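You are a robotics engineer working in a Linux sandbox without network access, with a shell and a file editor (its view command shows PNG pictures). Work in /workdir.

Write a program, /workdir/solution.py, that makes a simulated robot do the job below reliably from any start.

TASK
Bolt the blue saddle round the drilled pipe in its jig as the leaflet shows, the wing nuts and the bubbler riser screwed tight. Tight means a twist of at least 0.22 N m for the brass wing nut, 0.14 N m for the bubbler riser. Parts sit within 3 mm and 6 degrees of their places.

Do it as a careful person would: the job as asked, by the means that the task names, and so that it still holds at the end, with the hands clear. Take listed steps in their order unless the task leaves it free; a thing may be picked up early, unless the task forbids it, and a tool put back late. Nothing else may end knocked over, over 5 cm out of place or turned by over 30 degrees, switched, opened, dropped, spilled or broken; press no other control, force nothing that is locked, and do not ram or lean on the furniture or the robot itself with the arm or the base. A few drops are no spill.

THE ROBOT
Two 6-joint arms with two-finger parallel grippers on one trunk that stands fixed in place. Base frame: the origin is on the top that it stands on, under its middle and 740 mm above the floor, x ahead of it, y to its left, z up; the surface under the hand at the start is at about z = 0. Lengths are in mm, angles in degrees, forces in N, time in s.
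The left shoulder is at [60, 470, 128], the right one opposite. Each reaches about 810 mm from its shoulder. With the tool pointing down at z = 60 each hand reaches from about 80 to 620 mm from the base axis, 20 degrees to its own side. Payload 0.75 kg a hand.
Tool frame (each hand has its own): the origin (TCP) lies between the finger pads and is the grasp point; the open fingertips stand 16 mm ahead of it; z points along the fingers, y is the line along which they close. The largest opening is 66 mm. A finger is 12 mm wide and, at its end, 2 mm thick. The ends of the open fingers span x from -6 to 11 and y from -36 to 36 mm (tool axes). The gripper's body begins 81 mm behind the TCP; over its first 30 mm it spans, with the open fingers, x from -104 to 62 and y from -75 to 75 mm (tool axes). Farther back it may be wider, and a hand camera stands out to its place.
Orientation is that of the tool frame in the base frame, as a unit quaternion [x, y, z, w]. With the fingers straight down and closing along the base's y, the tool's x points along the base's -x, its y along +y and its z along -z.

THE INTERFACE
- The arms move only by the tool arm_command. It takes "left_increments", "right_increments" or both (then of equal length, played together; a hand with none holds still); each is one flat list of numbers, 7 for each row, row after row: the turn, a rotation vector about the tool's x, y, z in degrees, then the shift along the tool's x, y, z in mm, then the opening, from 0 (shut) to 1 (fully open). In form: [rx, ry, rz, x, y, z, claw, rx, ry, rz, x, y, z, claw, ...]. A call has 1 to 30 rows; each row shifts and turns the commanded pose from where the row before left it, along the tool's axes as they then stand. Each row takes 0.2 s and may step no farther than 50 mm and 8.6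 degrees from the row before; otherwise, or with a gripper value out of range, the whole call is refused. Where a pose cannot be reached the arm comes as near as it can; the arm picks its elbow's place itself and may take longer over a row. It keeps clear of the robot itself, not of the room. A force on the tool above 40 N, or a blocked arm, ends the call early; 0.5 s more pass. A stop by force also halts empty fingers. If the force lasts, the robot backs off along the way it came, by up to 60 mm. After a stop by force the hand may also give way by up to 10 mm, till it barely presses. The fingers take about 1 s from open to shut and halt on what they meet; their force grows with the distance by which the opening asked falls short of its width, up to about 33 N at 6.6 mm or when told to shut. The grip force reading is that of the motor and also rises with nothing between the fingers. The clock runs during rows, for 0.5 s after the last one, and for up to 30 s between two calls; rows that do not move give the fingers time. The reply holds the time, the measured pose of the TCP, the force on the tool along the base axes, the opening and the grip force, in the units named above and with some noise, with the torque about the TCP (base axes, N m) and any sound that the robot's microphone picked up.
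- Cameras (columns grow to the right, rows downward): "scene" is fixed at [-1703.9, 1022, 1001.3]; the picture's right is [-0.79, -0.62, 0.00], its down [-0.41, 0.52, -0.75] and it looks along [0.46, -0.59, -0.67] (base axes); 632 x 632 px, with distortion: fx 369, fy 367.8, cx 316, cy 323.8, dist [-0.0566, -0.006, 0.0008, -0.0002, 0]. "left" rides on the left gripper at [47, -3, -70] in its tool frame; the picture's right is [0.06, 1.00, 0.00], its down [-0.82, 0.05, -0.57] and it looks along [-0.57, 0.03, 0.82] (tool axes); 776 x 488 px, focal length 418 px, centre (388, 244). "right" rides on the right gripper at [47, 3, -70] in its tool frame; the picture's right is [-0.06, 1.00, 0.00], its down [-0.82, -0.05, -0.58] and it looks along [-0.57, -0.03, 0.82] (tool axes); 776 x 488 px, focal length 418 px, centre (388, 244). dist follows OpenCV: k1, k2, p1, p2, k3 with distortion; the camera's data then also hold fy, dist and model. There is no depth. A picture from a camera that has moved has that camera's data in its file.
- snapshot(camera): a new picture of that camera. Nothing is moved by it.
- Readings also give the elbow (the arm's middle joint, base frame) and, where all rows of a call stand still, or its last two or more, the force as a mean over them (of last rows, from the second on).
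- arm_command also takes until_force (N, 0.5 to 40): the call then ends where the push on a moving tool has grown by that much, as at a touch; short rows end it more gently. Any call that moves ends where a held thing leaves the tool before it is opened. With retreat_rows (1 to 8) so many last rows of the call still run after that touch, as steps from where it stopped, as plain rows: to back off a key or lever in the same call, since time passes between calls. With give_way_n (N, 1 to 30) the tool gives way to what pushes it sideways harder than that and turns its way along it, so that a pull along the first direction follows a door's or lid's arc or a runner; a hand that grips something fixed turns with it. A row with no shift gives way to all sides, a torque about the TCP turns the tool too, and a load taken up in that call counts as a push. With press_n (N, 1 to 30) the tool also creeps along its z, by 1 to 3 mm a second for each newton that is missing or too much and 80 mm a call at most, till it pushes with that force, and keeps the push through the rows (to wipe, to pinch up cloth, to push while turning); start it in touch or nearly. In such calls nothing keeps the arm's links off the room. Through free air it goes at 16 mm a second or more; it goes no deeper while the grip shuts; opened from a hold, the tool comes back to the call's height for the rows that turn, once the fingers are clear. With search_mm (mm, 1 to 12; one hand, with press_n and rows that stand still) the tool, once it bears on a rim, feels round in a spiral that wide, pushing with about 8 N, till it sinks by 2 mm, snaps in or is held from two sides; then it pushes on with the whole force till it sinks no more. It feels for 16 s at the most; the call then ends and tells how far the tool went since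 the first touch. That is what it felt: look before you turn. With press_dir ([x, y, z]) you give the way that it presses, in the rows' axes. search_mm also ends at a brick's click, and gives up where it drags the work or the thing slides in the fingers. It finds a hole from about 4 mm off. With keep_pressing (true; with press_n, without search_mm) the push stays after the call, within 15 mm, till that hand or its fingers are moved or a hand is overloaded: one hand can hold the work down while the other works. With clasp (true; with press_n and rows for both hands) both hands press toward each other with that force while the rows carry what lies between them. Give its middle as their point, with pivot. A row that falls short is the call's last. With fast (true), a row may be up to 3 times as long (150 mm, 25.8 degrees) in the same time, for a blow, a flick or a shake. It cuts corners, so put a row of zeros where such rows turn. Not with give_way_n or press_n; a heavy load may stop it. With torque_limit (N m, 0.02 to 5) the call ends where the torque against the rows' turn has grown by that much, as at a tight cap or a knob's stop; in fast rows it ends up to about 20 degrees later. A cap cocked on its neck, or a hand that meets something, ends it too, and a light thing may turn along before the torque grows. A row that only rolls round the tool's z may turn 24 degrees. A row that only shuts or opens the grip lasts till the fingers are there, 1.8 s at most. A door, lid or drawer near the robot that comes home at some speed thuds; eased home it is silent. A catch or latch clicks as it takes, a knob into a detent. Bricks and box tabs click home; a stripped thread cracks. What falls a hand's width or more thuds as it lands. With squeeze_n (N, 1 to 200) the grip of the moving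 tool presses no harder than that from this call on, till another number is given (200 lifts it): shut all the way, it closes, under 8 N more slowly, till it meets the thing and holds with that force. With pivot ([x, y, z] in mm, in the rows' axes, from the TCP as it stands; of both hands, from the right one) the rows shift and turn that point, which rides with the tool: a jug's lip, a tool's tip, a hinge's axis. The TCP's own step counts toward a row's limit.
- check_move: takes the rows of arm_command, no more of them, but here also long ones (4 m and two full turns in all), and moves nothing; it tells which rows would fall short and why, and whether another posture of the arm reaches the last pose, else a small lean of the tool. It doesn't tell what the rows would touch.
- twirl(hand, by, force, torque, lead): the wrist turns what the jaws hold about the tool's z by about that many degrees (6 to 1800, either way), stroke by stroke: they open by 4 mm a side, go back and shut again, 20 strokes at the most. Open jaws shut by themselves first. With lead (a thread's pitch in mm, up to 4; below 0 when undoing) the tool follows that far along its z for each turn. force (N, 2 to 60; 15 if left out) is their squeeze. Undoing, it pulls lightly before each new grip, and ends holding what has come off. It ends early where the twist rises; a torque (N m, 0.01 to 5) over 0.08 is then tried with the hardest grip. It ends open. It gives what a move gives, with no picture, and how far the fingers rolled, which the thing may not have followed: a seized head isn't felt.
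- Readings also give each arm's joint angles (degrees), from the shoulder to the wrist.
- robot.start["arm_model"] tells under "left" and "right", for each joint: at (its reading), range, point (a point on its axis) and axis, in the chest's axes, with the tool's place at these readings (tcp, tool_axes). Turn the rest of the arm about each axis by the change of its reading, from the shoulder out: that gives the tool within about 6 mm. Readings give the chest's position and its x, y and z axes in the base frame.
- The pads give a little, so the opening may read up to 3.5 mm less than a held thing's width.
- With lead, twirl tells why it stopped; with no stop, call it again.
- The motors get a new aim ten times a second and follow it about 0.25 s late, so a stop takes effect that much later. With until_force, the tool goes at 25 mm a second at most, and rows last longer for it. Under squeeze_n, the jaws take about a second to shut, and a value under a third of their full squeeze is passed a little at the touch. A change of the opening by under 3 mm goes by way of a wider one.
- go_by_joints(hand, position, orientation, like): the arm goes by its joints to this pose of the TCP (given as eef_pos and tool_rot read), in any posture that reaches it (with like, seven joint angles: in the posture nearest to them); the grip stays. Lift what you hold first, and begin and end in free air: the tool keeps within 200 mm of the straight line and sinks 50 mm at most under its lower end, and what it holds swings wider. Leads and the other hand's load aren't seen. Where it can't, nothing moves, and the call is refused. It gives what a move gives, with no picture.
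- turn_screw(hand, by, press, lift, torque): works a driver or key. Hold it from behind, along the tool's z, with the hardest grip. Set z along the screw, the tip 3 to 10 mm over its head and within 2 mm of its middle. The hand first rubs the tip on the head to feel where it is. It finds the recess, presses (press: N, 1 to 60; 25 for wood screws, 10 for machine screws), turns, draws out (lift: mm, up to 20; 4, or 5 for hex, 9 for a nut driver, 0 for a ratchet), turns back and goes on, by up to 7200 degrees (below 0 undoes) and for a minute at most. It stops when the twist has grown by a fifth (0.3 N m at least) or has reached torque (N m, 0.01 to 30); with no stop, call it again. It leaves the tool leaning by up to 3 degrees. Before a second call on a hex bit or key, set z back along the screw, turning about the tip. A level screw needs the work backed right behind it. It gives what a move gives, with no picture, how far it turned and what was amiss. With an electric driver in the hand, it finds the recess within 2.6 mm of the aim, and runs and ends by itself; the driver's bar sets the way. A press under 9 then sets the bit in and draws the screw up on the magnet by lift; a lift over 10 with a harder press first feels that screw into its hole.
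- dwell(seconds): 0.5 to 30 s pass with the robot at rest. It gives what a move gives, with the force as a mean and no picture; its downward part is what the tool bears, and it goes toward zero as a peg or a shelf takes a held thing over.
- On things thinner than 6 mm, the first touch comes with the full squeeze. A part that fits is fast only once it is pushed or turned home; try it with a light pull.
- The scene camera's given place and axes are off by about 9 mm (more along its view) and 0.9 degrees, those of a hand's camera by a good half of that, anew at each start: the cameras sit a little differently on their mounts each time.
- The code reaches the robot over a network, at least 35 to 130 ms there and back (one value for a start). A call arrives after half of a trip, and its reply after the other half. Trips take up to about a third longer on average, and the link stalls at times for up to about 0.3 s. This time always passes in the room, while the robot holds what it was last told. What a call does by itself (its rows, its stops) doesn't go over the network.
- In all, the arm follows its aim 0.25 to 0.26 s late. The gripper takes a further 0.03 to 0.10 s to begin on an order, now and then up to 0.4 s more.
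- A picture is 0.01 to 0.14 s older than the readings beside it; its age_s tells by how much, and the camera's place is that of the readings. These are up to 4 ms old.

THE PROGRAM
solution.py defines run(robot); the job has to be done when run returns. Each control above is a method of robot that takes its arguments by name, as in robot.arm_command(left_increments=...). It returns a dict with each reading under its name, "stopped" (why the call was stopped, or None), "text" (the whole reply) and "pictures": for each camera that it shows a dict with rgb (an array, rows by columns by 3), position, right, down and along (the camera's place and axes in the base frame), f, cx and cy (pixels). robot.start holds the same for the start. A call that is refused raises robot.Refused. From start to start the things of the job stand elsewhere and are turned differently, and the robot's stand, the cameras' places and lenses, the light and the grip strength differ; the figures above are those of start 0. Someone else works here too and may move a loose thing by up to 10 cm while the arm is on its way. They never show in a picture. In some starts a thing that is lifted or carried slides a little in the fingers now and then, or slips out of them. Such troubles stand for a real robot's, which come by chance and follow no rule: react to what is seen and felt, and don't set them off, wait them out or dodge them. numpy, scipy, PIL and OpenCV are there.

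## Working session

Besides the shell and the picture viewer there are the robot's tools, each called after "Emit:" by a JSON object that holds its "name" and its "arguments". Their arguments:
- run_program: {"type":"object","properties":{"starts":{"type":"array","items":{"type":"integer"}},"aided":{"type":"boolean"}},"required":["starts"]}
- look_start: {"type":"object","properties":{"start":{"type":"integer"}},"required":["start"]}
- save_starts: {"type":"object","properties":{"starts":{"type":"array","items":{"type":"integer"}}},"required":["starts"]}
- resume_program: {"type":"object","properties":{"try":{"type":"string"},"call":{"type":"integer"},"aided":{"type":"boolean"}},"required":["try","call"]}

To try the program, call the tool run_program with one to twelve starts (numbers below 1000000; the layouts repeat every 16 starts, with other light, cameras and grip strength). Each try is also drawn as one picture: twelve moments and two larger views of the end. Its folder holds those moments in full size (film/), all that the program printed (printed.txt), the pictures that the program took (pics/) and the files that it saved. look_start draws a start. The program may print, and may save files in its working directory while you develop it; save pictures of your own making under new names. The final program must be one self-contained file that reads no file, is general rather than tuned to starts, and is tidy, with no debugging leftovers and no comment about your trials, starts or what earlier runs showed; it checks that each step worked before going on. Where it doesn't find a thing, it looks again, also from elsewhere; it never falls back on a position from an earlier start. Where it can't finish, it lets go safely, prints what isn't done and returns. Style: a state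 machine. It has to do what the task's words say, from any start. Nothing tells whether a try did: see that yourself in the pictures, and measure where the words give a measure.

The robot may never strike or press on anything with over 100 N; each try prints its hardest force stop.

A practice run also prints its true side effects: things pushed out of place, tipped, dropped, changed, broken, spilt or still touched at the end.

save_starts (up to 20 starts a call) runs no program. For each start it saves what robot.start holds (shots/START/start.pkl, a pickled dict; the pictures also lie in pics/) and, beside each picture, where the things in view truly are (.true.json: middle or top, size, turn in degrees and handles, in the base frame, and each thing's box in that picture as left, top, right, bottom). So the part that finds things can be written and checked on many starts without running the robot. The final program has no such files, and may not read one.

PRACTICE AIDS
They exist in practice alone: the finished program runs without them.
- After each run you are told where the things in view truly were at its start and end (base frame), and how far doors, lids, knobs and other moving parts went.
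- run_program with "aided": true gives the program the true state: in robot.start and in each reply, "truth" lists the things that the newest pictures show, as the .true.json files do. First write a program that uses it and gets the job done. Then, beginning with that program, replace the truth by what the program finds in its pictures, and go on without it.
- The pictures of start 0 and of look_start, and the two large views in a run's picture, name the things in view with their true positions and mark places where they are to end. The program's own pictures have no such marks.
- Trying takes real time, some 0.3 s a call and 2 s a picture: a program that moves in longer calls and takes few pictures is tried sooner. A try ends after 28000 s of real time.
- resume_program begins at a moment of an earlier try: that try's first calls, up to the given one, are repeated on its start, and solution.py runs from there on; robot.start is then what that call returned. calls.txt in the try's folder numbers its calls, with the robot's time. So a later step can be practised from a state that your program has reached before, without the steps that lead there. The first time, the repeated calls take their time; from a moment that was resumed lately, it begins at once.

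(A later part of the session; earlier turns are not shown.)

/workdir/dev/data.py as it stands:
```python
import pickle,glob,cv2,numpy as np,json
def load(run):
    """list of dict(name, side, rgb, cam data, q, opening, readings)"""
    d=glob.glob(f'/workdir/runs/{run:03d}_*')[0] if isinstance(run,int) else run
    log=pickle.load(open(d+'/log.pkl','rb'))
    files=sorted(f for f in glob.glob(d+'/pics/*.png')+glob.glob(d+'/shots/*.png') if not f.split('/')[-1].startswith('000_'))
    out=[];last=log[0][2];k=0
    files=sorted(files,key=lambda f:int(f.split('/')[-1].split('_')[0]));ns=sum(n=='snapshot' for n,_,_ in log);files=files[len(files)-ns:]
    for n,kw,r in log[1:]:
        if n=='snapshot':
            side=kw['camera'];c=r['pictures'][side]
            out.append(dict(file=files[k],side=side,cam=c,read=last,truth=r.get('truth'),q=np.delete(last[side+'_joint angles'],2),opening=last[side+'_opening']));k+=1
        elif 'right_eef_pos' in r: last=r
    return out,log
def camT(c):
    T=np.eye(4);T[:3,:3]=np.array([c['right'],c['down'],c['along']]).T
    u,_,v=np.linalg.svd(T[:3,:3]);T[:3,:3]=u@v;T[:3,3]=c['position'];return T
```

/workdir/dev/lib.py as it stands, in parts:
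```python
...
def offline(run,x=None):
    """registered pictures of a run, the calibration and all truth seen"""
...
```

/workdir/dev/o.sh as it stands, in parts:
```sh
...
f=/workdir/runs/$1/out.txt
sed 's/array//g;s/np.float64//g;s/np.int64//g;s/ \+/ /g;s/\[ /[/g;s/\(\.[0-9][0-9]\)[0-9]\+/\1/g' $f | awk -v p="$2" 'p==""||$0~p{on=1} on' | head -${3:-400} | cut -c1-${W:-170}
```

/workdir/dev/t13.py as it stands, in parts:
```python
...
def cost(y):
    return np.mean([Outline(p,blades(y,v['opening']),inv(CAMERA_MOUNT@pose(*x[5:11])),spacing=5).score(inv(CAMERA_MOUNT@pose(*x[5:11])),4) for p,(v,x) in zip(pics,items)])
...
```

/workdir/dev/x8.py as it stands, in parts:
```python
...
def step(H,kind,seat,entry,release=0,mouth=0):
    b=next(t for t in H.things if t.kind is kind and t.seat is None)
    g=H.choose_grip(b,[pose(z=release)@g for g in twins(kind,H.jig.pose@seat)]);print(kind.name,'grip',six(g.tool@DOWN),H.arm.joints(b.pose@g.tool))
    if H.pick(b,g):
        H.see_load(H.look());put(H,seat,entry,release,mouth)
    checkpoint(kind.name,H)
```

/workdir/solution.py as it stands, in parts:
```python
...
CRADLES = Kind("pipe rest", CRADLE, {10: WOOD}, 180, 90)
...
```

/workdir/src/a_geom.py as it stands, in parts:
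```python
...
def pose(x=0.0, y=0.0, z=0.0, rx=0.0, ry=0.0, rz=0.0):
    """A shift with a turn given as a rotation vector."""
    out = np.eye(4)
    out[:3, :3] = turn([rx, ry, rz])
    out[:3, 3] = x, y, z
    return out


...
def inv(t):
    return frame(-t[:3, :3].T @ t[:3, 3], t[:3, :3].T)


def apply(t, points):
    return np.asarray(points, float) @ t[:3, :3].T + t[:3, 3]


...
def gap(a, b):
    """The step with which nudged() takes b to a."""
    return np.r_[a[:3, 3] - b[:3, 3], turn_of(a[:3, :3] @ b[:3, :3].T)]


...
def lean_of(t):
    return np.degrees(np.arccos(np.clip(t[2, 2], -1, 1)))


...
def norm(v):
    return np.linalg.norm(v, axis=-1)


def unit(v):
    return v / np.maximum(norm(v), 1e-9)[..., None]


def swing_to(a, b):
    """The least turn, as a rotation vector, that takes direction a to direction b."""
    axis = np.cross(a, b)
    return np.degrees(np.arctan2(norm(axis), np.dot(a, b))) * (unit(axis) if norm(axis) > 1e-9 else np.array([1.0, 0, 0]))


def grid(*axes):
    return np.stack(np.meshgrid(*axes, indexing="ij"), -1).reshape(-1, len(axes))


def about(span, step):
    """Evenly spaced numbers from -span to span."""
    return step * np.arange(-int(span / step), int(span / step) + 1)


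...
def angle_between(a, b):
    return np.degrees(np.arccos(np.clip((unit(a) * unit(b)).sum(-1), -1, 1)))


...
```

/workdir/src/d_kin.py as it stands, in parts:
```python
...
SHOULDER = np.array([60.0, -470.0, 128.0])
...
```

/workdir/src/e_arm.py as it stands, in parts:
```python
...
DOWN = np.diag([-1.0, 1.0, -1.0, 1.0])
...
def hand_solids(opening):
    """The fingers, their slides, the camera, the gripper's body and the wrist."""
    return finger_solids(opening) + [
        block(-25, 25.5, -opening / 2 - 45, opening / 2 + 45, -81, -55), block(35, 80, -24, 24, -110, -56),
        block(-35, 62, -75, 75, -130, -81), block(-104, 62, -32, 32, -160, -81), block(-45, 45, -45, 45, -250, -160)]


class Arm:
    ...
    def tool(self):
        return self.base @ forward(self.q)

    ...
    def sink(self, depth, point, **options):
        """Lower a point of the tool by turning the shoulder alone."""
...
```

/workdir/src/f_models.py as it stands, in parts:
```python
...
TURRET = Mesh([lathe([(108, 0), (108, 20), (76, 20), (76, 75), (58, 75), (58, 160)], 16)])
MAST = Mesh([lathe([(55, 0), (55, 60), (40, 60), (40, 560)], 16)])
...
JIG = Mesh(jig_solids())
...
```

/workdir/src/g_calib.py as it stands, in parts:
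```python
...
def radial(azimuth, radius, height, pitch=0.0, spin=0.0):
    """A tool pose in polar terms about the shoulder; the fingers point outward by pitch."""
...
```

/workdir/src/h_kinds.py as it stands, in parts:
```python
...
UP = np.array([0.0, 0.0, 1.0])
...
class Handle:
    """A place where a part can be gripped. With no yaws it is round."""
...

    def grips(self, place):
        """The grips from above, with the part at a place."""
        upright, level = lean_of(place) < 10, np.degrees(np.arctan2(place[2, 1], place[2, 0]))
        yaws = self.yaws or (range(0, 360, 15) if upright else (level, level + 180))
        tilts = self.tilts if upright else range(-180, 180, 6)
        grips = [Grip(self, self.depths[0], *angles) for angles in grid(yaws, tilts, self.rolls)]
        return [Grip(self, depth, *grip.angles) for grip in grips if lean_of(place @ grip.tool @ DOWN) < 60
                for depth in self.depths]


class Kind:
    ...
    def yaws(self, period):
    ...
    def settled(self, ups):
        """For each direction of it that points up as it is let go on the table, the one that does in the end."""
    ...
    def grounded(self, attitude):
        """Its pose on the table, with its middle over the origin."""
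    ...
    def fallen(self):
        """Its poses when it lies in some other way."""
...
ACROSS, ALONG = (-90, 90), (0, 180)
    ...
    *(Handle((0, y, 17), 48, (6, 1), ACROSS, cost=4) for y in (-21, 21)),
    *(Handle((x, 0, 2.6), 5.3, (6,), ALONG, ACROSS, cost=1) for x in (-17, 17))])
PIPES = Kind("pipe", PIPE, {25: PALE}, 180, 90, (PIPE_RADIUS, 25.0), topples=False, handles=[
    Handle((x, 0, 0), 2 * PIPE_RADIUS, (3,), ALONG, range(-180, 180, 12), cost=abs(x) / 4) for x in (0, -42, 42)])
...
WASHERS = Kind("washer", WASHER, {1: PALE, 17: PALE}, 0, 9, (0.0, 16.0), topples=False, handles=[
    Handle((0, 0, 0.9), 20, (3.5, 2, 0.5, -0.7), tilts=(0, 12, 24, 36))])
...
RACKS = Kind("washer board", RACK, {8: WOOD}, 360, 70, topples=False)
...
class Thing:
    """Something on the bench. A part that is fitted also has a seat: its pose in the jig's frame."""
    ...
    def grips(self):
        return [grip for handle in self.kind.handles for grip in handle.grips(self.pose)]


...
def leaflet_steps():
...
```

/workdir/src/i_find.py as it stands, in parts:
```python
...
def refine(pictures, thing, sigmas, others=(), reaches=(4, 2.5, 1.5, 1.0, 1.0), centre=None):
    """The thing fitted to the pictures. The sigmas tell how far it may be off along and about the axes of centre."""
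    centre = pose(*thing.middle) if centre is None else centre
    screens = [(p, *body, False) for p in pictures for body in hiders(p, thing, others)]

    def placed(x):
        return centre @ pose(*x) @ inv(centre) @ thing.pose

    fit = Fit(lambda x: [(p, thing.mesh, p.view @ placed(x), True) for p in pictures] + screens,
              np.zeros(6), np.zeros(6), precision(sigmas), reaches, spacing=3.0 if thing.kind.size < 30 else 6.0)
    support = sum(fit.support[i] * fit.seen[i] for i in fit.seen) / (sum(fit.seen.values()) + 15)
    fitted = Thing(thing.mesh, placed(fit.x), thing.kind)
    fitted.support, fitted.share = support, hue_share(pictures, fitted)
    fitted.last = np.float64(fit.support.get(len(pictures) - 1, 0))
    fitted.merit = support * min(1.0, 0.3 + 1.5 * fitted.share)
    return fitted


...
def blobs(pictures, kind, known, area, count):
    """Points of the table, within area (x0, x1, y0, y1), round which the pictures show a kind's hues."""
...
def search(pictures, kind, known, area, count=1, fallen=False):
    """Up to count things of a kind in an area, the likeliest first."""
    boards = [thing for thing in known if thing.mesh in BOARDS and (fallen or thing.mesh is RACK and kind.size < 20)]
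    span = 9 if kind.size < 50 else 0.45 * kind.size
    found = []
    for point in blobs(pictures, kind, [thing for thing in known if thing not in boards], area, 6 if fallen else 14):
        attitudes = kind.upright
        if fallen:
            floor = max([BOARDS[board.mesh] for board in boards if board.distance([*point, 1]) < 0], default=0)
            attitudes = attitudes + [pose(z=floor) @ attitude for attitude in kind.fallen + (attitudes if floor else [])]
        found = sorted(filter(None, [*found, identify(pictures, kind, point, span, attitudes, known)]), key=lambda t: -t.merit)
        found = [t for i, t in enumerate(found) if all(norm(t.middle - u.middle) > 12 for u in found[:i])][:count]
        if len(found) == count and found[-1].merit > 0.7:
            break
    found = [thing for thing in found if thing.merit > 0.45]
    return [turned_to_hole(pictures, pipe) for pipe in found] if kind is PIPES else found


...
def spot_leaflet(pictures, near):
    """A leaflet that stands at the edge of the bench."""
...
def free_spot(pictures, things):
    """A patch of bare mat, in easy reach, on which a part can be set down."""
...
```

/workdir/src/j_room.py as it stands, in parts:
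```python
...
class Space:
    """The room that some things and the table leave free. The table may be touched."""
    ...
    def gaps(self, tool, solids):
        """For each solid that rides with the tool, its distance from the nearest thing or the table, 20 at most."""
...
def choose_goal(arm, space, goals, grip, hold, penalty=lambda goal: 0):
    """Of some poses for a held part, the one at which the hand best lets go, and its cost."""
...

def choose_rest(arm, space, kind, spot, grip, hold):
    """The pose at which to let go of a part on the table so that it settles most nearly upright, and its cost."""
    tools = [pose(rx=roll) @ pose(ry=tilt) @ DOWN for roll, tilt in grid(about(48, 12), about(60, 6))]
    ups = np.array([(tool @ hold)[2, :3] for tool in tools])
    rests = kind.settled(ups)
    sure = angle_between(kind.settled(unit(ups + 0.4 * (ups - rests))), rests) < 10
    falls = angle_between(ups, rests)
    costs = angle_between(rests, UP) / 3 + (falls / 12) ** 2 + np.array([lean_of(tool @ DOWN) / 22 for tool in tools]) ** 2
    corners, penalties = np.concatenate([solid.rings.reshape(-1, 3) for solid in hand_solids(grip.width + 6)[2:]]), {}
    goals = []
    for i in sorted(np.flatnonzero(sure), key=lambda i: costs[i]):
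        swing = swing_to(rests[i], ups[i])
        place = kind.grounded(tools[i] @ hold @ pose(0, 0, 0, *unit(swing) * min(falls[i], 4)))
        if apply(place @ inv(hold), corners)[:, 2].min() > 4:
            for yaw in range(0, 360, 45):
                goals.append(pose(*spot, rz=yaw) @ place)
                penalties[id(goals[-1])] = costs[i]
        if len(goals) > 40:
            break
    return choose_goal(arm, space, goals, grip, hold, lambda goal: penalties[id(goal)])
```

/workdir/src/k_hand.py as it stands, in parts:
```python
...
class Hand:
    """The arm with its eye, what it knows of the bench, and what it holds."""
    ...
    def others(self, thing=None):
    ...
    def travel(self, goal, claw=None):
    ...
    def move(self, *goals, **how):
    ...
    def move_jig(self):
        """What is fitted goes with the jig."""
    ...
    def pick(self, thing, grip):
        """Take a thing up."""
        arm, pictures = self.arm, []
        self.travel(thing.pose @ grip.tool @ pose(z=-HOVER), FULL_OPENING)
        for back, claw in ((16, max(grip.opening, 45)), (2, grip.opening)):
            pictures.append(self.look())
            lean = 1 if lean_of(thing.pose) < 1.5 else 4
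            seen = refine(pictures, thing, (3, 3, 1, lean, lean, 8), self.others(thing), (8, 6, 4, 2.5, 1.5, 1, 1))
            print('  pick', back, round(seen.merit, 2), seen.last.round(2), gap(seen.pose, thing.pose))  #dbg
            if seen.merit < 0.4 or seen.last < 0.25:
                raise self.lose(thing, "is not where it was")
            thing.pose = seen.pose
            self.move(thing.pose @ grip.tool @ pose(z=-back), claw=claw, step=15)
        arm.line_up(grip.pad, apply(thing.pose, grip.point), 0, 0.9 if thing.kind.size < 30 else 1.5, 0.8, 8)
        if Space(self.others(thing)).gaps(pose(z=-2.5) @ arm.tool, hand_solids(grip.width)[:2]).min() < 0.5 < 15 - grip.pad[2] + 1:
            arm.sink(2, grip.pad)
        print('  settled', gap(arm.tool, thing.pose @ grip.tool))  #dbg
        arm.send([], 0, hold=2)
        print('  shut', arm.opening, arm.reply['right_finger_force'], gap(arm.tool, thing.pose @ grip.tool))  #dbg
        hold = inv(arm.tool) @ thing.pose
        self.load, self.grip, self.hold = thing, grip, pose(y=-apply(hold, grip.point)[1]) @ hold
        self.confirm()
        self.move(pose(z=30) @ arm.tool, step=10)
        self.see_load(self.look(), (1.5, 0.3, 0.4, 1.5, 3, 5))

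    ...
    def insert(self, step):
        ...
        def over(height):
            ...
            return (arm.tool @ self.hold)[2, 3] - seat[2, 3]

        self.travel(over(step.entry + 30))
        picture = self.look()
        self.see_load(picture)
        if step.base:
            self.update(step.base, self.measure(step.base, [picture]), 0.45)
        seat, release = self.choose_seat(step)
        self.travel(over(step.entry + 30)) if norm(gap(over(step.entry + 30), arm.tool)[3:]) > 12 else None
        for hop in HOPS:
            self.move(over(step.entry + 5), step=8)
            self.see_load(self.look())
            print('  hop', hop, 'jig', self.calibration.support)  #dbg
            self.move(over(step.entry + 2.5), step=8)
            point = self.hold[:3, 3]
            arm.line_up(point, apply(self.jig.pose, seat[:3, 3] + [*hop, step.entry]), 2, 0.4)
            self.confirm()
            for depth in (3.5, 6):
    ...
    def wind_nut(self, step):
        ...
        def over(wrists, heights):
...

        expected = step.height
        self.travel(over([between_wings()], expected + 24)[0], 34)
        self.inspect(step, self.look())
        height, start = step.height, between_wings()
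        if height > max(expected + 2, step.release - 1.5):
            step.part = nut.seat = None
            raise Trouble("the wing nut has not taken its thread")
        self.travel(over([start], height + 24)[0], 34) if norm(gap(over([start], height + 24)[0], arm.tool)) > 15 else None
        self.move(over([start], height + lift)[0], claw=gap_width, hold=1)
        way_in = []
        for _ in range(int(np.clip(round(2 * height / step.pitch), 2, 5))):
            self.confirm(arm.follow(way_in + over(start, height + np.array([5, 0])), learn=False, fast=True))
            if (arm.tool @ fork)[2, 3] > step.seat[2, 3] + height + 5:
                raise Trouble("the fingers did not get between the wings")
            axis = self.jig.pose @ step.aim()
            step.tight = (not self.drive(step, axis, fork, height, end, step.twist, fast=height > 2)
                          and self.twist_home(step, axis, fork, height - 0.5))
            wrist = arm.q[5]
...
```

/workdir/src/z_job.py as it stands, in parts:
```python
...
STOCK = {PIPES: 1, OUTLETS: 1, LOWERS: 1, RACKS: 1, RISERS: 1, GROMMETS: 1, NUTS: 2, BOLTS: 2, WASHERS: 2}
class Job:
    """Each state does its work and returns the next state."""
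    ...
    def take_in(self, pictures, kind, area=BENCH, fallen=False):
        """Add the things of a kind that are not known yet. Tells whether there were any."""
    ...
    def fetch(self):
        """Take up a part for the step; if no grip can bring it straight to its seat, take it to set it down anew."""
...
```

```bash
cd /workdir && python3 - <<'E'
def sub(f,a,b):
    s=open(f).read();assert a in s,(f,a);open(f,'w').write(s.replace(a,b,1))
f='src/k_hand.py'
sub(f,"""        if Space(self.others(thing)).gaps(pose(z=-2.5) @ arm.tool, hand_solids(grip.width)[:2]).min() < 0.5 < 15 - grip.pad[2] + 1:
            arm.sink(2, grip.pad)
""","""        if Space(self.others(thing)).gaps(pose(z=-2.4) @ thing.pose @ grip.tool, hand_solids(grip.width)[:2]).min() < 0.5:
            arm.sink(2, grip.pad)
""")
sub(f,"""        self.travel(over(step.entry + 30)) if norm(gap(over(step.entry + 30), arm.tool)[3:]) > 12 else None
""","""        if norm(gap(over(0), arm.tool)[3:]) > 12:
            self.travel(over(step.entry + 30))
""")
sub(f,"""        self.travel(over([start], height + 24)[0], 34) if norm(gap(over([start], height + 24)[0], arm.tool)) > 15 else None
        self.move(over([start], height + lift)[0], claw=gap_width, hold=1)
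""","""        self.move(over([start], height + lift + 2)[0], claw=gap_width, hold=1)
""")
E
cat > dev/t22.py <<'E'
from lib import *
import time
exec(open('/workdir/src/z_job.py').read())
def setup(s):
    A,C,P,T=offline(f'/workdir/keep/010_start{s}');A.learned=np.zeros((2,6))
    H=Hand.__new__(Hand);H.arm=A;H.calibration=C;H.jig=Thing(JIG,C.jig);H.load=None
    H.things=[Thing(TURRET,pose(*SHOULDER[:2])),Thing(MAST,pose()),H.jig,spot_leaflet(P[:13],(530,-200)),spot_leaflet(P[:13],(400,-880))]
    J=Job.__new__(Job);J.hand=H;J.steps=leaflet_steps();J.overview=P[:13];J.last_seen=None;t=time.time()
    for k in list(STOCK)+[CRADLES]: J.take_in(P[:20],k)
    for k in STOCK: J.take_in(P[:20],k,fallen=True)
    print('t',time.time()-t)
    def pick(thing,grip): H.load,H.grip,H.hold=thing,grip,inv(grip.tool)
    H.pick=pick
    return J,H,P
if __name__=='__main__':
  for s in sys.argv[1:]:
    J,H,P=setup(s)
    for st in J.steps:
        t=time.time();J.step=st
        try: nxt=J.fetch().__name__
        except Trouble as e: print('TROUBLE',e);continue
        print('   ->',nxt,round(time.time()-t,1))
        if H.load: H.load.seat=st.seat;st.part=H.load;H.load=None;H.move_jig()
    print('spot',free_spot(J.overview,H.things))
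E
cd dev && python3 t22.py 9 5 2>&1 | sed 's/array//g;s/np.float64//g;s/np.int64//g;s/ \+/ /g' | cut -c1-200
```

```text
 hole 0.66 [ 0. 0. 0. -2. 0. -0.]
 found pipe [(([ 432.64, -464.59, 16.2 , -1.45, -1.76, 100.88]), (0.96))]
 found saddle outlet [(([ 72.49, -313.5 , -0.33, -0.07, -0.12, 12.36]), (0.73))]
 found lower saddle half [(([171.59, -67.99, -0.61, 0.06, 0.15, 17.53]), (0.83))]
 found washer board [(([354.08, 73.23, -1.17, 0.21, 0.24, -75.49]), (0.82))]
 found bubbler riser [(([ 255.54, -335.59, -0.48, 0.09, 0.01, 0.06]), (0.68))]
 found grommet [(([101.42, 32.85, -0.51, -0.05, 0.02, -1.72]), (0.79))]
 found wing nut [(([ 198.26, -428.67, -0.11, -0.07, -0.18, 170.93]), (0.79)), (([ 317.86, -479.63, -0.62, -0.01, -0.02, 59.54]), (0.73))]
 found bolt [(([483.45, -43.85, -1.21, -0.02, -0.01, -6.02]), (0.82)), (([408.7 , -85.74, -1.33, 0.04, -0.02, 22.49]), (0.79))]
 found washer []
 found pipe rest []
 found washer []
t 13.228273630142212
 grip bolt 0.0 (([ 0., 0., 24.]), ([2.5, 0. , 9. ]), ((30), (0), (0)))
 -> fit 0.6
 grip bolt 1.5 (([ 0., 0., 24.]), ([2.5, 0. , 9. ]), ((45), (-12), (0)))
 -> fit 0.5
 grip lower saddle half 1.2 (([0. , 0. , 3.5]), ([ 2.5, 0. , 14. ]), ((90), (0), (0)))
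 -> fit 0.1
 grip pipe 1.7 (([0., 0., 0.]), ([ 2.5, 0. , 13. ]), ((180), (0), (0)))
 -> fit 0.6
 grip grommet 2.5 (([ 0. , 0. , 17.5]), ([ 2.5, 0. , 11.5]), ((15), (24), (0)))
 -> fit 0.8
 grip saddle outlet 0.7 (([ 0., 0., 37.]), ([2.5, 0. , 8. ]), ((0), (12), (0)))
 -> fit 0.3
 -> find 0.0
 -> find 0.0
 grip wing nut inf None
 grip wing nut 1.1 (([ 0., 0., 10.]), ([ 2.5, 0. , 13. ]), ((180), (12), (0)))
 -> set_down 0.3
 grip wing nut 0.0 (([ 0., 0., 10.]), ([ 2.5, 0. , 13. ]), ((0), (0), (0)))
 -> fit 0.0
 grip bubbler riser 0.0 (([ 0., 0., 72.]), ([2.5, 0. , 8. ]), ((30), (0), (0)))
 -> fit 0.1
spot [ 94.12 -192.09 0. ]
 hole 0.6 [ 0. 0. 0. 2. -0. 0.]
 found pipe [(([ 422.98, -100.45, 24.33, 1.59, 1.54, 88.1 ]), (0.9))]
 found saddle outlet [(([ 110.96, -264.22, -0.6 , 0.1 , 0.03, 23.94]), (0.87))]
 found lower saddle half [(([163.41, -40.91, -1.08, -0.02, -0.18, -0.33]), (0.91))]
 found washer board [(([345.41, 101.59, -1.36, 0.24, 0.08, -93.68]), (0.91))]
 found bubbler riser [(([ 450.07, -435.36, 0.64, -0.11, 0.16, -4.27]), (0.76))]
 found grommet []
 found wing nut [(([ 345.25, -357.54, -0.4 , 0.02, -0.03, 22.98]), (0.88)), (([ 375.51, -230.81, -0.29, -0.11, -0.15, 97.17]), (0.8))]
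 found bolt [(([ 182.06, -183.04, -1.5 , -0. , 0.08, 45.29]), (0.81)), (([295.89, 41.91, -1.36, -0.03, -0.1 , 58.58]), (0.76))]
 found washer []
 found pipe rest []
 found grommet [(([434.32, 107.23, 3.04, -23.89, 49.47, -47.93]), (0.82))]
 found washer []
t 14.87646746635437
 grip bolt 0.0 (([ 0., 0., 24.]), ([2.5, 0. , 9. ]), ((30), (0), (0)))
 -> fit 0.5
 grip bolt 0.6 (([ 0., 0., 24.]), ([2.5, 0. , 9. ]), ((15), (-12), (0)))
 -> fit 0.5
 grip lower saddle half 1.1 (([0. , 0. , 3.5]), ([ 2.5, 0. , 14. ]), ((90), (0), (0)))
 -> fit 0.1
 grip pipe 1.6 (([0., 0., 0.]), ([ 2.5, 0. , 13. ]), ((0), (0), (0)))
 -> fit 0.6
 grip grommet inf None
 grip grommet inf None
TROUBLE the grommet can't be gripped where it lies
 grip saddle outlet 0.0 (([ 0., 0., 37.]), ([2.5, 0. , 8. ]), ((0), (0), (0)))
 -> fit 0.3
 -> find 0.0
 -> find 0.0
 grip wing nut inf None
 grip wing nut 4.5 (([ 0., 0., 10.]), ([ 2.5, 0. , 13. ]), ((180), (0), (-12)))
 -> set_down 0.8
 grip wing nut 0.8 (([ 0., 0., 10.]), ([ 2.5, 0. , 13. ]), ((0), (0), (0)))
 -> fit 0.0
 grip bubbler riser 0.0 (([ 0., 0., 72.]), ([2.5, 0. , 8. ]), ((15), (0), (0)))
 -> fit 0.1
spot [ 398.71 -499.63 0. ]
```

```bash
cd /workdir && python3 - <<'E'
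def sub(f,a,b):
    s=open(f).read();assert a in s,(f,a);open(f,'w').write(s.replace(a,b,1))
f='src/i_find.py'
sub(f,"""    span = 9 if kind.size < 50 else 0.45 * kind.size
    found = []
    for point in blobs(pictures, kind, [thing for thing in known if thing not in boards], area,""","""    known = [thing for thing in known if thing not in boards]
    span = 9 if kind.size < 50 else 0.45 * kind.size
    found = []
    for point in blobs(pictures, kind, known, area,""")
f='src/h_kinds.py'
sub(f,"""        yaws = self.yaws or (range(0, 360, 15) if upright else (level, level + 180))
""","""        yaws = self.yaws or np.arange(0, 360, 15) + (0 if upright else level)
""")
E
cat > dev/t31.py <<'E'
from t22 import *
J,H,P=setup(sys.argv[1])
J.step=J.steps[4];print(J.fetch().__name__);H.load=None
rng=np.random.default_rng(int(sys.argv[2]))
for st in [J.steps[i] for i in (0,2,3,4,5,6,8,10)]:
    k=st.kind;n=len(k.yaws(360));J.step=st
    starts=k.fallen[::n] if k is not PIPES else [pose(z=16.7,rx=a) for a in (60,120,180)]
    if k is WASHERS: starts=[np.eye(4)]
    for r in starts:
        keep=H.things;H.things=[t for t in keep if t.kind is None or t.kind in (RACKS,)]
        th=Thing(k.mesh,pose(*radial(rng.uniform(-10,20),rng.uniform(250,420),0)[:2,3],rz=rng.uniform(0,360))@r,k);H.things.append(th)
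        print('==',k.name,round(lean_of(r)),th.pose[:2,3]);t=time.time()
        for i in range(5):
            try: nxt=J.fetch().__name__
            except Trouble as e: print('TROUBLE',e);break
            if nxt=='fit': H.load=None;break
            spot=free_spot(J.overview,H.others())
            pl,c=choose_rest(H.arm,Space(H.others()),k,spot,H.grip,H.hold);H.load=None
            up=k.settled(pl[2:3,:3])[0];sw=swing_to(up,pl[2,:3])
            th.pose=pose(*spot)@k.grounded(pl@pose(0,0,0,*-sw))
            print('     release',round(lean_of(pl)),'hand',round(lean_of(pl@H.grip.tool@DOWN)),'->',round(lean_of(th.pose)))
        print('   t',round(time.time()-t,1));H.things=keep
E
cd dev && python3 t31.py 5 0 2>&1 | sed 's/array//g;s/np.float64//g;s/np.int64//g;s/ \+/ /g;s/\(\.[0-9][0-9]\)[0-9]\+/\1/g' | grep -v "inf None" | cut -c1-150
```

```text
 hole 0.6 [ 0. 0. 0. 2. -0. 0.]
 found pipe [(([ 422.98, -100.45, 24.33, 1.59, 1.54, 88.1 ]), (0.9))]
 found saddle outlet [(([ 110.96, -264.22, -0.6 , 0.1 , 0.03, 23.94]), (0.87))]
 found lower saddle half [(([163.41, -40.91, -1.08, -0.02, -0.18, -0.33]), (0.91))]
 found washer board [(([345.41, 101.59, -1.36, 0.24, 0.08, -93.68]), (0.91))]
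 found bubbler riser [(([ 450.07, -435.36, 0.64, -0.11, 0.16, -4.27]), (0.76))]
 found grommet []
 found wing nut [(([ 345.25, -357.54, -0.4 , 0.02, -0.03, 22.98]), (0.88)), (([ 375.51, -230.81, -0.29, -0.11, -0.15, 97.17]), (0.8))]
 found bolt [(([ 182.06, -183.04, -1.5 , -0. , 0.08, 45.29]), (0.81)), (([295.89, 41.91, -1.36, -0.03, -0.1 , 58.58]), (0.76))]
 found washer [(([345.36, 101.63, 14.94, 0.02, -0.01, -0.56]), (0.83)), (([290.5 , 105.59, 14.73, -0. , -0.01, -0.67]), (0.8))]
 found pipe rest []
 found grommet [(([434.3 , 107.21, 3.05, -23.86, 49.53, -47.45]), (0.81))]
t 16.94
 grip grommet 28.1 (([ 0. , 0. , 17.5]), ([ 2.5, 0. , 11.5]), ((-98.62), (72.0), (0.0)))
set_down
== bolt 96 [ 341.11 -434.08]
 grip bolt 24.7 (([ 0., 0., 20.]), ([ 2.5, 0. , 15.5]), ((-150.00), (54.0), (0.0)))
 t 1.8
== bolt 180 [ 442.93 -534.11]
 grip bolt 44.2 (([ 0., 0., 20.]), ([ 2.5, 0. , 12.5]), ((210.0), (138.0), (0.0)))
 release 110 hand 28 -> 124
 grip bolt 35.2 (([ 0., 0., 20.]), ([ 2.5, 0. , 12.5]), ((-149.99), (108.0), (0.0)))
 release 98 hand 10 -> 100
 grip bolt 26.4 (([ 0., 0., 20.]), ([ 2.5, 0. , 15.5]), ((15.00), (-66.0), (0.0)))
 release 14 hand 52 -> 28
 grip bolt 1.2 (([ 0., 0., 24.]), ([2.5, 0. , 9. ]), ((15.0), (-24.0), (0.0)))
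 t 32.3
== lower saddle half 180 [ 430.19 -416.66]
 grip lower saddle half 44.8 (([0. , 0. , 0.5]), ([ 2.5, 0. , 16. ]), ((0), (132), (0)))
 release 98 hand 34 -> 106
 grip lower saddle half 37.1 (([0. , 0. , 0.5]), ([ 2.5, 0. , 16. ]), ((0), (126), (0)))
 release 98 hand 28 -> 106
 grip lower saddle half 37.1 (([0. , 0. , 0.5]), ([ 2.5, 0. , 16. ]), ((0), (126), (0)))
 release 98 hand 28 -> 106
 grip lower saddle half 37.1 (([0. , 0. , 0.5]), ([ 2.5, 0. , 16. ]), ((0), (126), (0)))
 release 98 hand 28 -> 106
 grip lower saddle half 37.1 (([0. , 0. , 0.5]), ([ 2.5, 0. , 16. ]), ((0), (126), (0)))
 release 98 hand 28 -> 106
 t 9.2
== lower saddle half 90 [ 419.7 -349.72]
 grip lower saddle half 32.7 (([0. , 0. , 0.5]), ([ 2.5, 0. , 14. ]), ((0), (-108), (0)))
 release 92 hand 16 -> 94
 grip lower saddle half 32.5 (([0. , 0. , 0.5]), ([ 2.5, 0. , 14. ]), ((0), (-108), (0)))
 release 92 hand 16 -> 94
 grip lower saddle half 32.5 (([0. , 0. , 0.5]), ([ 2.5, 0. , 14. ]), ((0), (-108), (0)))
 release 92 hand 16 -> 94
 grip lower saddle half 32.5 (([0. , 0. , 0.5]), ([ 2.5, 0. , 14. ]), ((0), (-108), (0)))
 release 92 hand 16 -> 94
 grip lower saddle half 32.5 (([0. , 0. , 0.5]), ([ 2.5, 0. , 14. ]), ((0), (-108), (0)))
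 release 92 hand 16 -> 94
 t 7.5
== pipe 60 [ 306.14 -400.71]
 grip pipe 5.5 (([0., 0., 0.]), ([ 2.5, 0. , 13. ]), ((180), (0), (36)))
 t 4.2
== pipe 120 [ 455.39 -502.72]
 grip pipe 26.2 (([0., 0., 0.]), ([ 2.5, 0. , 13. ]), ((0), (174), (84)))
 release 57 hand 39 -> 59
 grip pipe 3.7 (([0., 0., 0.]), ([ 2.5, 0. , 13. ]), ((180), (-174), (-156)))
 t 37.9
== pipe 180 [ 381.81 -475.67]
 grip pipe 42.2 (([0., 0., 0.]), ([ 2.5, 0. , 13. ]), ((180), (42), (-180)))
 release 92 hand 46 -> 94
 grip pipe 20.5 (([0., 0., 0.]), ([ 2.5, 0. , 13. ]), ((0), (-126), (120)))
 release 20 hand 54 -> 39
 grip pipe 1.7 (([0., 0., 0.]), ([ 2.5, 0. , 13. ]), ((180), (162), (-180)))
 t 89.7
== grommet 113 [ 419.22 -500.34]
 grip grommet 34.3 (([0. , 0. , 3.5]), ([ 2.5, 0. , 15.5]), ((22.49), (-102.0), (0.0)))
 release 62 hand 40 -> 67
 grip grommet 6.4 (([ 0. , 0. , 17.5]), ([ 2.5, 0. , 11.5]), ((187.49), (48.0), (0.0)))
 t 7.5
== grommet 57 [ 366.24 -430.6 ]
 grip grommet 3.6 (([ 0. , 0. , 17.5]), ([ 2.5, 0. , 11.5]), ((52.49), (-30.0), (0.0)))
 t 1.9
== grommet 180 [ 405.68 -348.1 ]
 grip grommet 48.2 (([0. , 0. , 3.5]), ([ 2.5, 0. , 13.5]), ((120.0), (-138.0), (0.0)))
 release 114 hand 30 -> 116
 grip grommet 26.4 (([ 0. , 0. , 17.5]), ([ 2.5, 0. , 15.5]), ((145.82), (-84.0), (0.0)))
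 release 62 hand 22 -> 67
 grip grommet 4.7 (([ 0. , 0. , 17.5]), ([ 2.5, 0. , 11.5]), ((146.20), (-36.0), (0.0)))
 t 17.8
== saddle outlet 111 [ 357.72 -427.49]
 grip saddle outlet 20.6 (([ 0., 0., 37.]), ([2.5, 0. , 8. ]), ((180), (78), (0)))
 release 26 hand 52 -> 52
 grip saddle outlet 2.8 (([ 0., 0., 37.]), ([2.5, 0. , 8. ]), ((180), (24), (0)))
 t 8.7
== saddle outlet 90 [ 400.46 -421.96]
 grip saddle outlet 17.8 (([ 0., 0., 37.]), ([2.5, 0. , 8. ]), ((0), (-60), (0)))
 t 1.8
== saddle outlet 138 [ 448.93 -447.65]
 grip saddle outlet 51.6 (([ 0., -21., 4.]), ([ 2.5, 0. , 10. ]), ((90), (-138), (0)))
 release 135 hand 3 -> 135
 grip saddle outlet 29.7 (([ 0., 0., 37.]), ([2.5, 0. , 8. ]), ((90.0), (-96.0), (0.0)))
 release 32 hand 64 -> 64
 grip saddle outlet 6.8 (([ 0., 0., 37.]), ([2.5, 0. , 8. ]), ((-75.00), (42.0), (0.0)))
 t 16.2
== saddle outlet 138 [ 397.9 -476.91]
 grip saddle outlet 34.4 (([ 0., 21., 4.]), ([ 2.5, 0. , 10. ]), ((90), (84), (0)))
 release 32 hand 52 -> 64
 grip saddle outlet 5.4 (([ 0., 0., 37.]), ([2.5, 0. , 8. ]), ((270.0), (-36.0), (0.0)))
 t 11.7
== saddle outlet 135 [ 374.42 -415.97]
 grip saddle outlet 29.7 (([ 0., 0., 37.]), ([2.5, 0. , 8. ]), ((90.0), (-96.0), (0.0)))
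 release 32 hand 64 -> 64
 grip saddle outlet 6.8 (([ 0., 0., 37.]), ([2.5, 0. , 8. ]), ((-75.00), (42.0), (0.0)))
 t 14.9
== saddle outlet 180 [ 336.43 -387.02]
 grip saddle outlet 53.5 (([ 0., 21., 4.]), ([ 2.5, 0. , 10. ]), ((90), (-156), (0)))
 release 140 hand 16 -> 145
 grip saddle outlet 39.5 (([ 0., -21., 4.]), ([ 2.5, 0. , 10. ]), ((90), (-102), (0)))
 release 44 hand 58 -> 88
 grip saddle outlet 10.0 (([ 0., 0., 37.]), ([2.5, 0. , 8. ]), ((-90.00), (48.0), (0.0)))
 t 16.8
== washer 0 [ 448.22 -520.97]
 grip washer 4.1 (([0. , 0. , 0.9]), ([ 2.5, 0. , 15.5]), ((75), (0), (0)))
 t 0.3
== wing nut 97 [ 461.16 -500.53]
 grip wing nut 23.1 (([ 0., 0., 19.]), ([ 2.5, 0. , 16. ]), ((90), (-72), (0)))
 release 26 hand 46 -> 52
 grip wing nut 8.1 (([ 0., 0., 19.]), ([ 2.5, 0. , 12. ]), ((-90), (42), (0)))
 release 14 hand 28 -> 28
 grip wing nut 1.7 (([ 0., 0., 10.]), ([ 2.5, 0. , 13. ]), ((180), (0), (0)))
 t 4.9
== wing nut 58 [ 345.01 -471.33]
 grip wing nut 4.8 (([ 0., 0., 10.]), ([ 2.5, 0. , 13. ]), ((0), (-24), (12)))
 release 8 hand 20 -> 15
 grip wing nut 0.5 (([ 0., 0., 10.]), ([ 2.5, 0. , 13. ]), ((0), (0), (0)))
 t 2.1
== wing nut 180 [ 340.75 -400.57]
 grip wing nut 45.3 (([ 0., 0., 10.]), ([ 2.5, 0. , 13. ]), ((180), (-150), (0)))
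 release 122 hand 28 -> 122
 grip wing nut 24.7 (([ 0., 0., 10.]), ([ 2.5, 0. , 13. ]), ((180), (-90), (0)))
 release 68 hand 22 -> 77
 grip wing nut 7.3 (([ 0., 0., 10.]), ([ 2.5, 0. , 13. ]), ((180), (-36), (0)))
 release 8 hand 28 -> 16
 grip wing nut 0.5 (([ 0., 0., 10.]), ([ 2.5, 0. , 13. ]), ((180), (0), (0)))
 t 5.6
== wing nut 122 [ 335.44 -464.62]
 grip wing nut 24.5 (([ 0., 0., 10.]), ([ 2.5, 0. , 13. ]), ((0), (-90), (0)))
 release 68 hand 22 -> 77
 grip wing nut 7.3 (([ 0., 0., 10.]), ([ 2.5, 0. , 13. ]), ((0), (-36), (0)))
 release 8 hand 28 -> 16
 grip wing nut 0.5 (([ 0., 0., 10.]), ([ 2.5, 0. , 13. ]), ((0), (0), (0)))
 t 3.1
== wing nut 97 [ 368.77 -435.15]
 grip wing nut 19.2 (([ 0., 0., 19.]), ([ 2.5, 0. , 16. ]), ((-90), (-60), (0)))
 release 20 hand 40 -> 40
 grip wing nut 4.3 (([ 0., 0., 10.]), ([ 2.5, 0. , 13. ]), ((0), (18), (-12)))
 release 2 hand 20 -> 4
 grip wing nut 0.0 (([ 0., 0., 10.]), ([ 2.5, 0. , 13. ]), ((0), (0), (0)))
 t 4.1
== bubbler riser 87 [ 513.02 -501.44]
 grip bubbler riser 14.8 (([ 0., 0., 72.]), ([2.5, 0. , 8. ]), ((-135.00), (60.0), (0.0)))
 release 2 hand 58 -> 4
 grip bubbler riser 0.0 (([ 0., 0., 72.]), ([2.5, 0. , 8. ]), ((45), (0), (0)))
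 t 3.0
== bubbler riser 168 [ 406.5 -507.68]
 grip bubbler riser 38.1 (([ 0., 0., 72.]), ([2.5, 0. , 8. ]), ((324.99), (-132.0), (0.0)))
 release 98 hand 34 -> 109
 grip bubbler riser 30.5 (([ 0., 0., 72.]), ([2.5, 0. , 8. ]), ((309.99), (-102.0), (0.0)))
 release 88 hand 14 -> 89
 grip bubbler riser 12.8 (([ 0., 0., 72.]), ([2.5, 0. , 8. ]), ((312.01), (-48.0), (0.0)))
 release 2 hand 46 -> 4
 grip bubbler riser 0.0 (([ 0., 0., 72.]), ([2.5, 0. , 8. ]), ((345), (0), (0)))
 t 9.9
```

```bash
cd /workdir && python3 - <<'E'
def sub(f,a,b):
    s=open(f).read();assert a in s,(f,a);open(f,'w').write(s.replace(a,b,1))
f='src/h_kinds.py'
sub(f,"Handle((x, 0, 2.6), 5.3, (6,), ALONG, ACROSS, cost=1)","Handle((x, 0, 3.4), 6.8, (6,), ALONG, ACROSS, cost=1)")
sub(f,"    def grips(self, place):\n","    def grips(self, place, topples):\n")
sub(f,"tilts = self.tilts if upright else range(-180, 180, 6)","tilts = range(-180, 180, 6) if topples and not upright else self.tilts")
sub(f,"handle.grips(self.pose)]","handle.grips(self.pose, self.kind.topples)]")
f='src/j_room.py'
s=open(f).read();a=s.index('def choose_rest')
s=s[:a]+'''LEANS = np.array([pose(rx=roll) @ pose(ry=tilt) @ DOWN for roll, tilt in grid(about(48, 12), about(60, 6))])


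def choose_rest(arm, space, kind, spot, grip, hold):
    """The pose at which to let go of a part on the table so that it settles most nearly upright, and its cost."""
    attitudes = LEANS @ hold
    ups = attitudes[:, 2, :3]
    rests = kind.settled(ups)
    falls = angle_between(ups, rests)
    costs = angle_between(rests, UP) / 3 + (falls / 10) ** 2 + (angle_between(LEANS[:, :3, 2], -UP) / 22) ** 2
    corners = apply(inv(hold), np.concatenate([solid.rings.reshape(-1, 3) for solid in hand_solids(grip.width + 6)[2:]]))
    clear = (ups @ corners.T).min(1) > (ups @ kind.mesh.points.T).min(1) + 4
    sure = angle_between(kind.settled(unit(ups + 0.4 * (ups - rests))), rests) < 10
    penalties, goals = {}, []
    for i in sorted(np.flatnonzero(clear & sure), key=lambda i: costs[i])[:3]:
        place = kind.grounded(attitudes[i] @ pose(0, 0, 0, *unit(swing_to(rests[i], ups[i])) * min(falls[i], 3)))
        for yaw in range(0, 360, 45):
            goals.append(pose(*spot, rz=yaw) @ place)
            penalties[id(goals[-1])] = costs[i]
    return choose_goal(arm, space, goals, grip, hold, lambda goal: penalties[id(goal)])
'''
open(f,'w').write(s)
sub('dev/t31.py','*-sw','*sw')
E
cd dev && python3 t31.py 5 1 2>&1 | sed 's/array//g;s/np.float64//g;s/np.int64//g;s/ \+/ /g;s/\(\.[0-9]\)[0-9]\+/\1/g' | grep -v "inf None\|found" | cut -c1-150 | awk '/^==/{printf "\n"} {sub(/ grip [a-z ]+/," g ");printf "%s",$0}'
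```

```text
 hole 0.6 [ 0. 0. 0. 2. -0. 0.]t 20.1 g 28.1 (([ 0. , 0. , 17.5]), ([ 2.5, 0. , 11.5]), ((-98.6), (72.0), (0.0)))set_down
== bolt 96 [ 467.6 -446.9] g 34.5 (([ 0., 0., 20.]), ([ 2.5, 0. , 12.5]), ((29.9), (-96.0), (0.0))) release 96 hand 0 -> 96 g 19.5 (([ 0., 0., 20.]), ([ 2.5, 0. , 15.5]), ((15.0), (-60.0), (0.0))) t 5.6
== bolt 180 [ 347.4 -374.0] g 44.9 (([ 0., 0., 20.]), ([ 2.5, 0. , 12.5]), ((270.0), (138.0), (0.0))) release 105 hand 33 -> 96 g 19.5 (([ 0., 0., 20.]), ([ 2.5, 0. , 15.5]), ((74.9), (-60.0), (0.0))) t 8.0
== lower saddle half 180 [ 368.9 -388.2 ] g 52.0 (([0. , 0. , 0.5]), ([ 2.5, 0. , 14. ]), ((0), (-156), (0))) release 100 hand 57 -> 90 g 28.8 (([-17. , 0. , 3.4]), ([ 2.5, 0. , 10. ]), ((0), (-90), (-90))) release 39 hand 51 -> 0 g 0.2 (([0. , 0. , 3.5]), ([ 2.5, 0. , 14. ]), ((90), (0), (0))) t 3.4
== lower saddle half 90 [ 442.8 -527.9] g 29.1 (([-17. , 0. , 3.4]), ([ 2.5, 0. , 10. ]), ((0), (-90), (90))) release 39 hand 51 -> 0 g 0.3 (([0. , 0. , 3.5]), ([ 2.5, 0. , 14. ]), ((-90), (0), (0))) t 1.8
== pipe 60 [ 444.0 -470.7] g 6.2 (([0., 0., 0.]), ([ 2.5, 0. , 13. ]), ((180), (12), (36))) t 0.8
== pipe 120 [ 332.2 -452.8] g 27.3 (([0., 0., 0.]), ([ 2.5, 0. , 13. ]), ((180), (12), (84))) release 35 hand 49 -> 34 g 1.4 (([0., 0., 0.]), ([ 2.5, 0. , 13. ]), ((0), (0), (-12))) t 8.4
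== pipe 180 [ 353.9 -490.0] g 43.5 (([0., 0., 0.]), ([ 2.5, 0. , 13. ]), ((180), (36), (-180))) release 93 hand 51 -> 90 g 22.1 (([0., 0., 0.]), ([ 2.5, 0. , 13. ]), ((180), (48), (60))) release 21 hand 51 -> 4 g 0.1 (([0., 0., 0.]), ([ 2.5, 0. , 13. ]), ((0), (0), (0))) t 8.5
== grommet 113 [ 385.5 -486.2 ] g 25.1 (([ 0. , 0. , 17.5]), ([ 2.5, 0. , 11.5]), ((-127.5), (84.0), (0.0))) release 63 hand 21 -> 57 g 3.4 (([ 0. , 0. , 17.5]), ([ 2.5, 0. , 11.5]), ((-127.5), (30.0), (0.0))) t 6.2
== grommet 57 [ 416.6 -341.1] g 3.5 (([ 0. , 0. , 17.5]), ([ 2.5, 0. , 11.5]), ((52.4), (-30.0), (0.0))) t 1.9
== grommet 180 [ 337.1 -478.1] g 48.3 (([0. , 0. , 3.5]), ([ 2.5, 0. , 13.5]), ((165.0), (-138.0), (0.0))) release 115 hand 30 -> 113 g 26.1 (([ 0. , 0. , 17.5]), ([ 2.5, 0. , 15.5]), ((187.5), (-78.0), (0.0))) release 63 hand 15 -> 57 g 3.5 (([ 0. , 0. , 17.5]), ([ 2.5, 0. , 11.5]), ((187.5), (-24.0), (0.0))) t 12.9
== saddle outlet 111 [ 342.5 -429.2] g 19.5 (([ 0., 0., 37.]), ([2.5, 0. , 8. ]), ((180), (72), (0))) release 21 hand 51 -> 0 g 0.0 (([ 0., 0., 37.]), ([2.5, 0. , 8. ]), ((180), (0), (0))) t 6.1
== saddle outlet 90 [ 385.6 -377.5] g 11.2 (([ 0., 0., 37.]), ([2.5, 0. , 8. ]), ((375.0), (-48.0), (0.0))) t 1.8
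== saddle outlet 138 [ 405.1 -510.8 ] g 39.8 (([ 0., 0., 37.]), ([ 2.5, 0. , 12. ]), ((-100.0), (96.0), (0.0))) release 33 hand 63 -> 0 g 0.1 (([ 0., 0., 37.]), ([2.5, 0. , 8. ]), ((0), (0), (0))) t 6.3
== saddle outlet 138 [ 422.3 -507.8] g 51.7 (([ 0., -21., 4.]), ([ 2.5, 0. , 10. ]), ((90), (138), (0))) release 135 hand 3 -> 135 g 33.6 (([ 0., 21., 4.]), ([ 2.5, 0. , 10. ]), ((90), (78), (0))) release 27 hand 51 -> 0 g 0.0 (([ 0., 0., 37.]), ([2.5, 0. , 8. ]), ((180), (0), (0))) t 10.2
== saddle outlet 135 [ 338.2 -438.5 ] g 36.5 (([ 0., 0., 37.]), ([2.5, 0. , 8. ]), ((75.0), (-96.0), (0.0))) release 33 hand 63 -> 0 g 0.0 (([ 0., 0., 37.]), ([2.5, 0. , 8. ]), ((180), (0), (0))) t 6.6
== saddle outlet 180 [ 395.4 -438.9] g 53.6 (([ 0., -21., 4.]), ([ 2.5, 0. , 10. ]), ((90), (-150), (0))) release 135 hand 15 -> 135 g 33.4 (([ 0., 0., 37.]), ([2.5, 0. , 8. ]), ((90.0), (-96.0), (0.0))) release 33 hand 63 -> 0 g 0.0 (([ 0., 0., 37.]), ([2.5, 0. , 8. ]), ((180), (0), (0))) t 9.8
== washer 0 [ 447.5 -507.7] g 4.1 (([0. , 0. , 0.9]), ([ 2.5, 0. , 15.5]), ((105), (0), (0))) t 0.3
== wing nut 97 [ 323.6 -405.7 ] g 21.8 (([ 0., 0., 19.]), ([ 2.5, 0. , 16. ]), ((90), (-66), (0))) release 21 hand 45 -> 0 g 0.0 (([ 0., 0., 10.]), ([ 2.5, 0. , 13. ]), ((180), (0), (0))) t 1.0
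== wing nut 58 [ 316.2 -482.8] g 5.4 (([ 0., 0., 10.]), ([ 2.5, 0. , 13. ]), ((0), (-36), (0))) release 9 hand 27 -> 0 g 0.0 (([ 0., 0., 10.]), ([ 2.5, 0. , 13. ]), ((0), (0), (0))) t 1.2
== wing nut 180 [ 443.8 -361.1 ] g 46.1 (([ 0., 0., 10.]), ([ 2.5, 0. , 13. ]), ((0), (156), (0))) release 123 hand 33 -> 122 g 25.4 (([ 0., 0., 10.]), ([ 2.5, 0. , 13. ]), ((0), (96), (0))) release 69 hand 27 -> 59 g 5.2 (([ 0., 0., 10.]), ([ 2.5, 0. , 13. ]), ((0), (36), (0))) release 9 hand 27 -> 0 g 0.0 (([ 0., 0., 10.]), ([ 2.5, 0. , 13. ]), ((0), (0), (0))) t 3.3
== wing nut 122 [ 316.9 -470.1] g 24.6 (([ 0., 0., 10.]), ([ 2.5, 0. , 13. ]), ((0), (-84), (0))) release 63 hand 21 -> 59 g 4.5 (([ 0., 0., 10.]), ([ 2.5, 0. , 13. ]), ((0), (-24), (0))) release 3 hand 21 -> 0 g 0.0 (([ 0., 0., 10.]), ([ 2.5, 0. , 13. ]), ((0), (0), (0))) t 1.8
== wing nut 97 [ 433.4 -394.8] g 39.3 (([ 0., 0., 19.]), ([ 2.5, 0. , 16. ]), ((-90), (-108), (0))) release 96 hand 15 -> 97 g 20.4 (([ 0., 0., 19.]), ([ 2.5, 0. , 16. ]), ((-90), (-60), (0))) release 15 hand 45 -> 0 g 0.0 (([ 0., 0., 10.]), ([ 2.5, 0. , 13. ]), ((0), (0), (0))) t 1.6
== bubbler riser 87 [ 378.2 -473.4] g 15.0 (([ 0., 0., 72.]), ([ 2.5, 0. , 11. ]), ((29.9), (-54.0), (0.0))) release 3 hand 51 -> 0 g 0.0 (([ 0., 0., 72.]), ([2.5, 0. , 8. ]), ((75), (0), (0))) t 2.0
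== bubbler riser 168 [ 329.7 -382.5] g 39.7 (([ 0., 0., 72.]), ([2.5, 0. , 8. ]), ((489.9), (132.0), (0.0))) release 93 hand 39 -> 87 g 14.6 (([ 0., 0., 72.]), ([2.5, 0. , 8. ]), ((134.9), (60.0), (0.0))) release 3 hand 57 -> 0 g 0.0 (([ 0., 0., 72.]), ([2.5, 0. , 8. ]), ((45), (0), (0))) t 5.1
```

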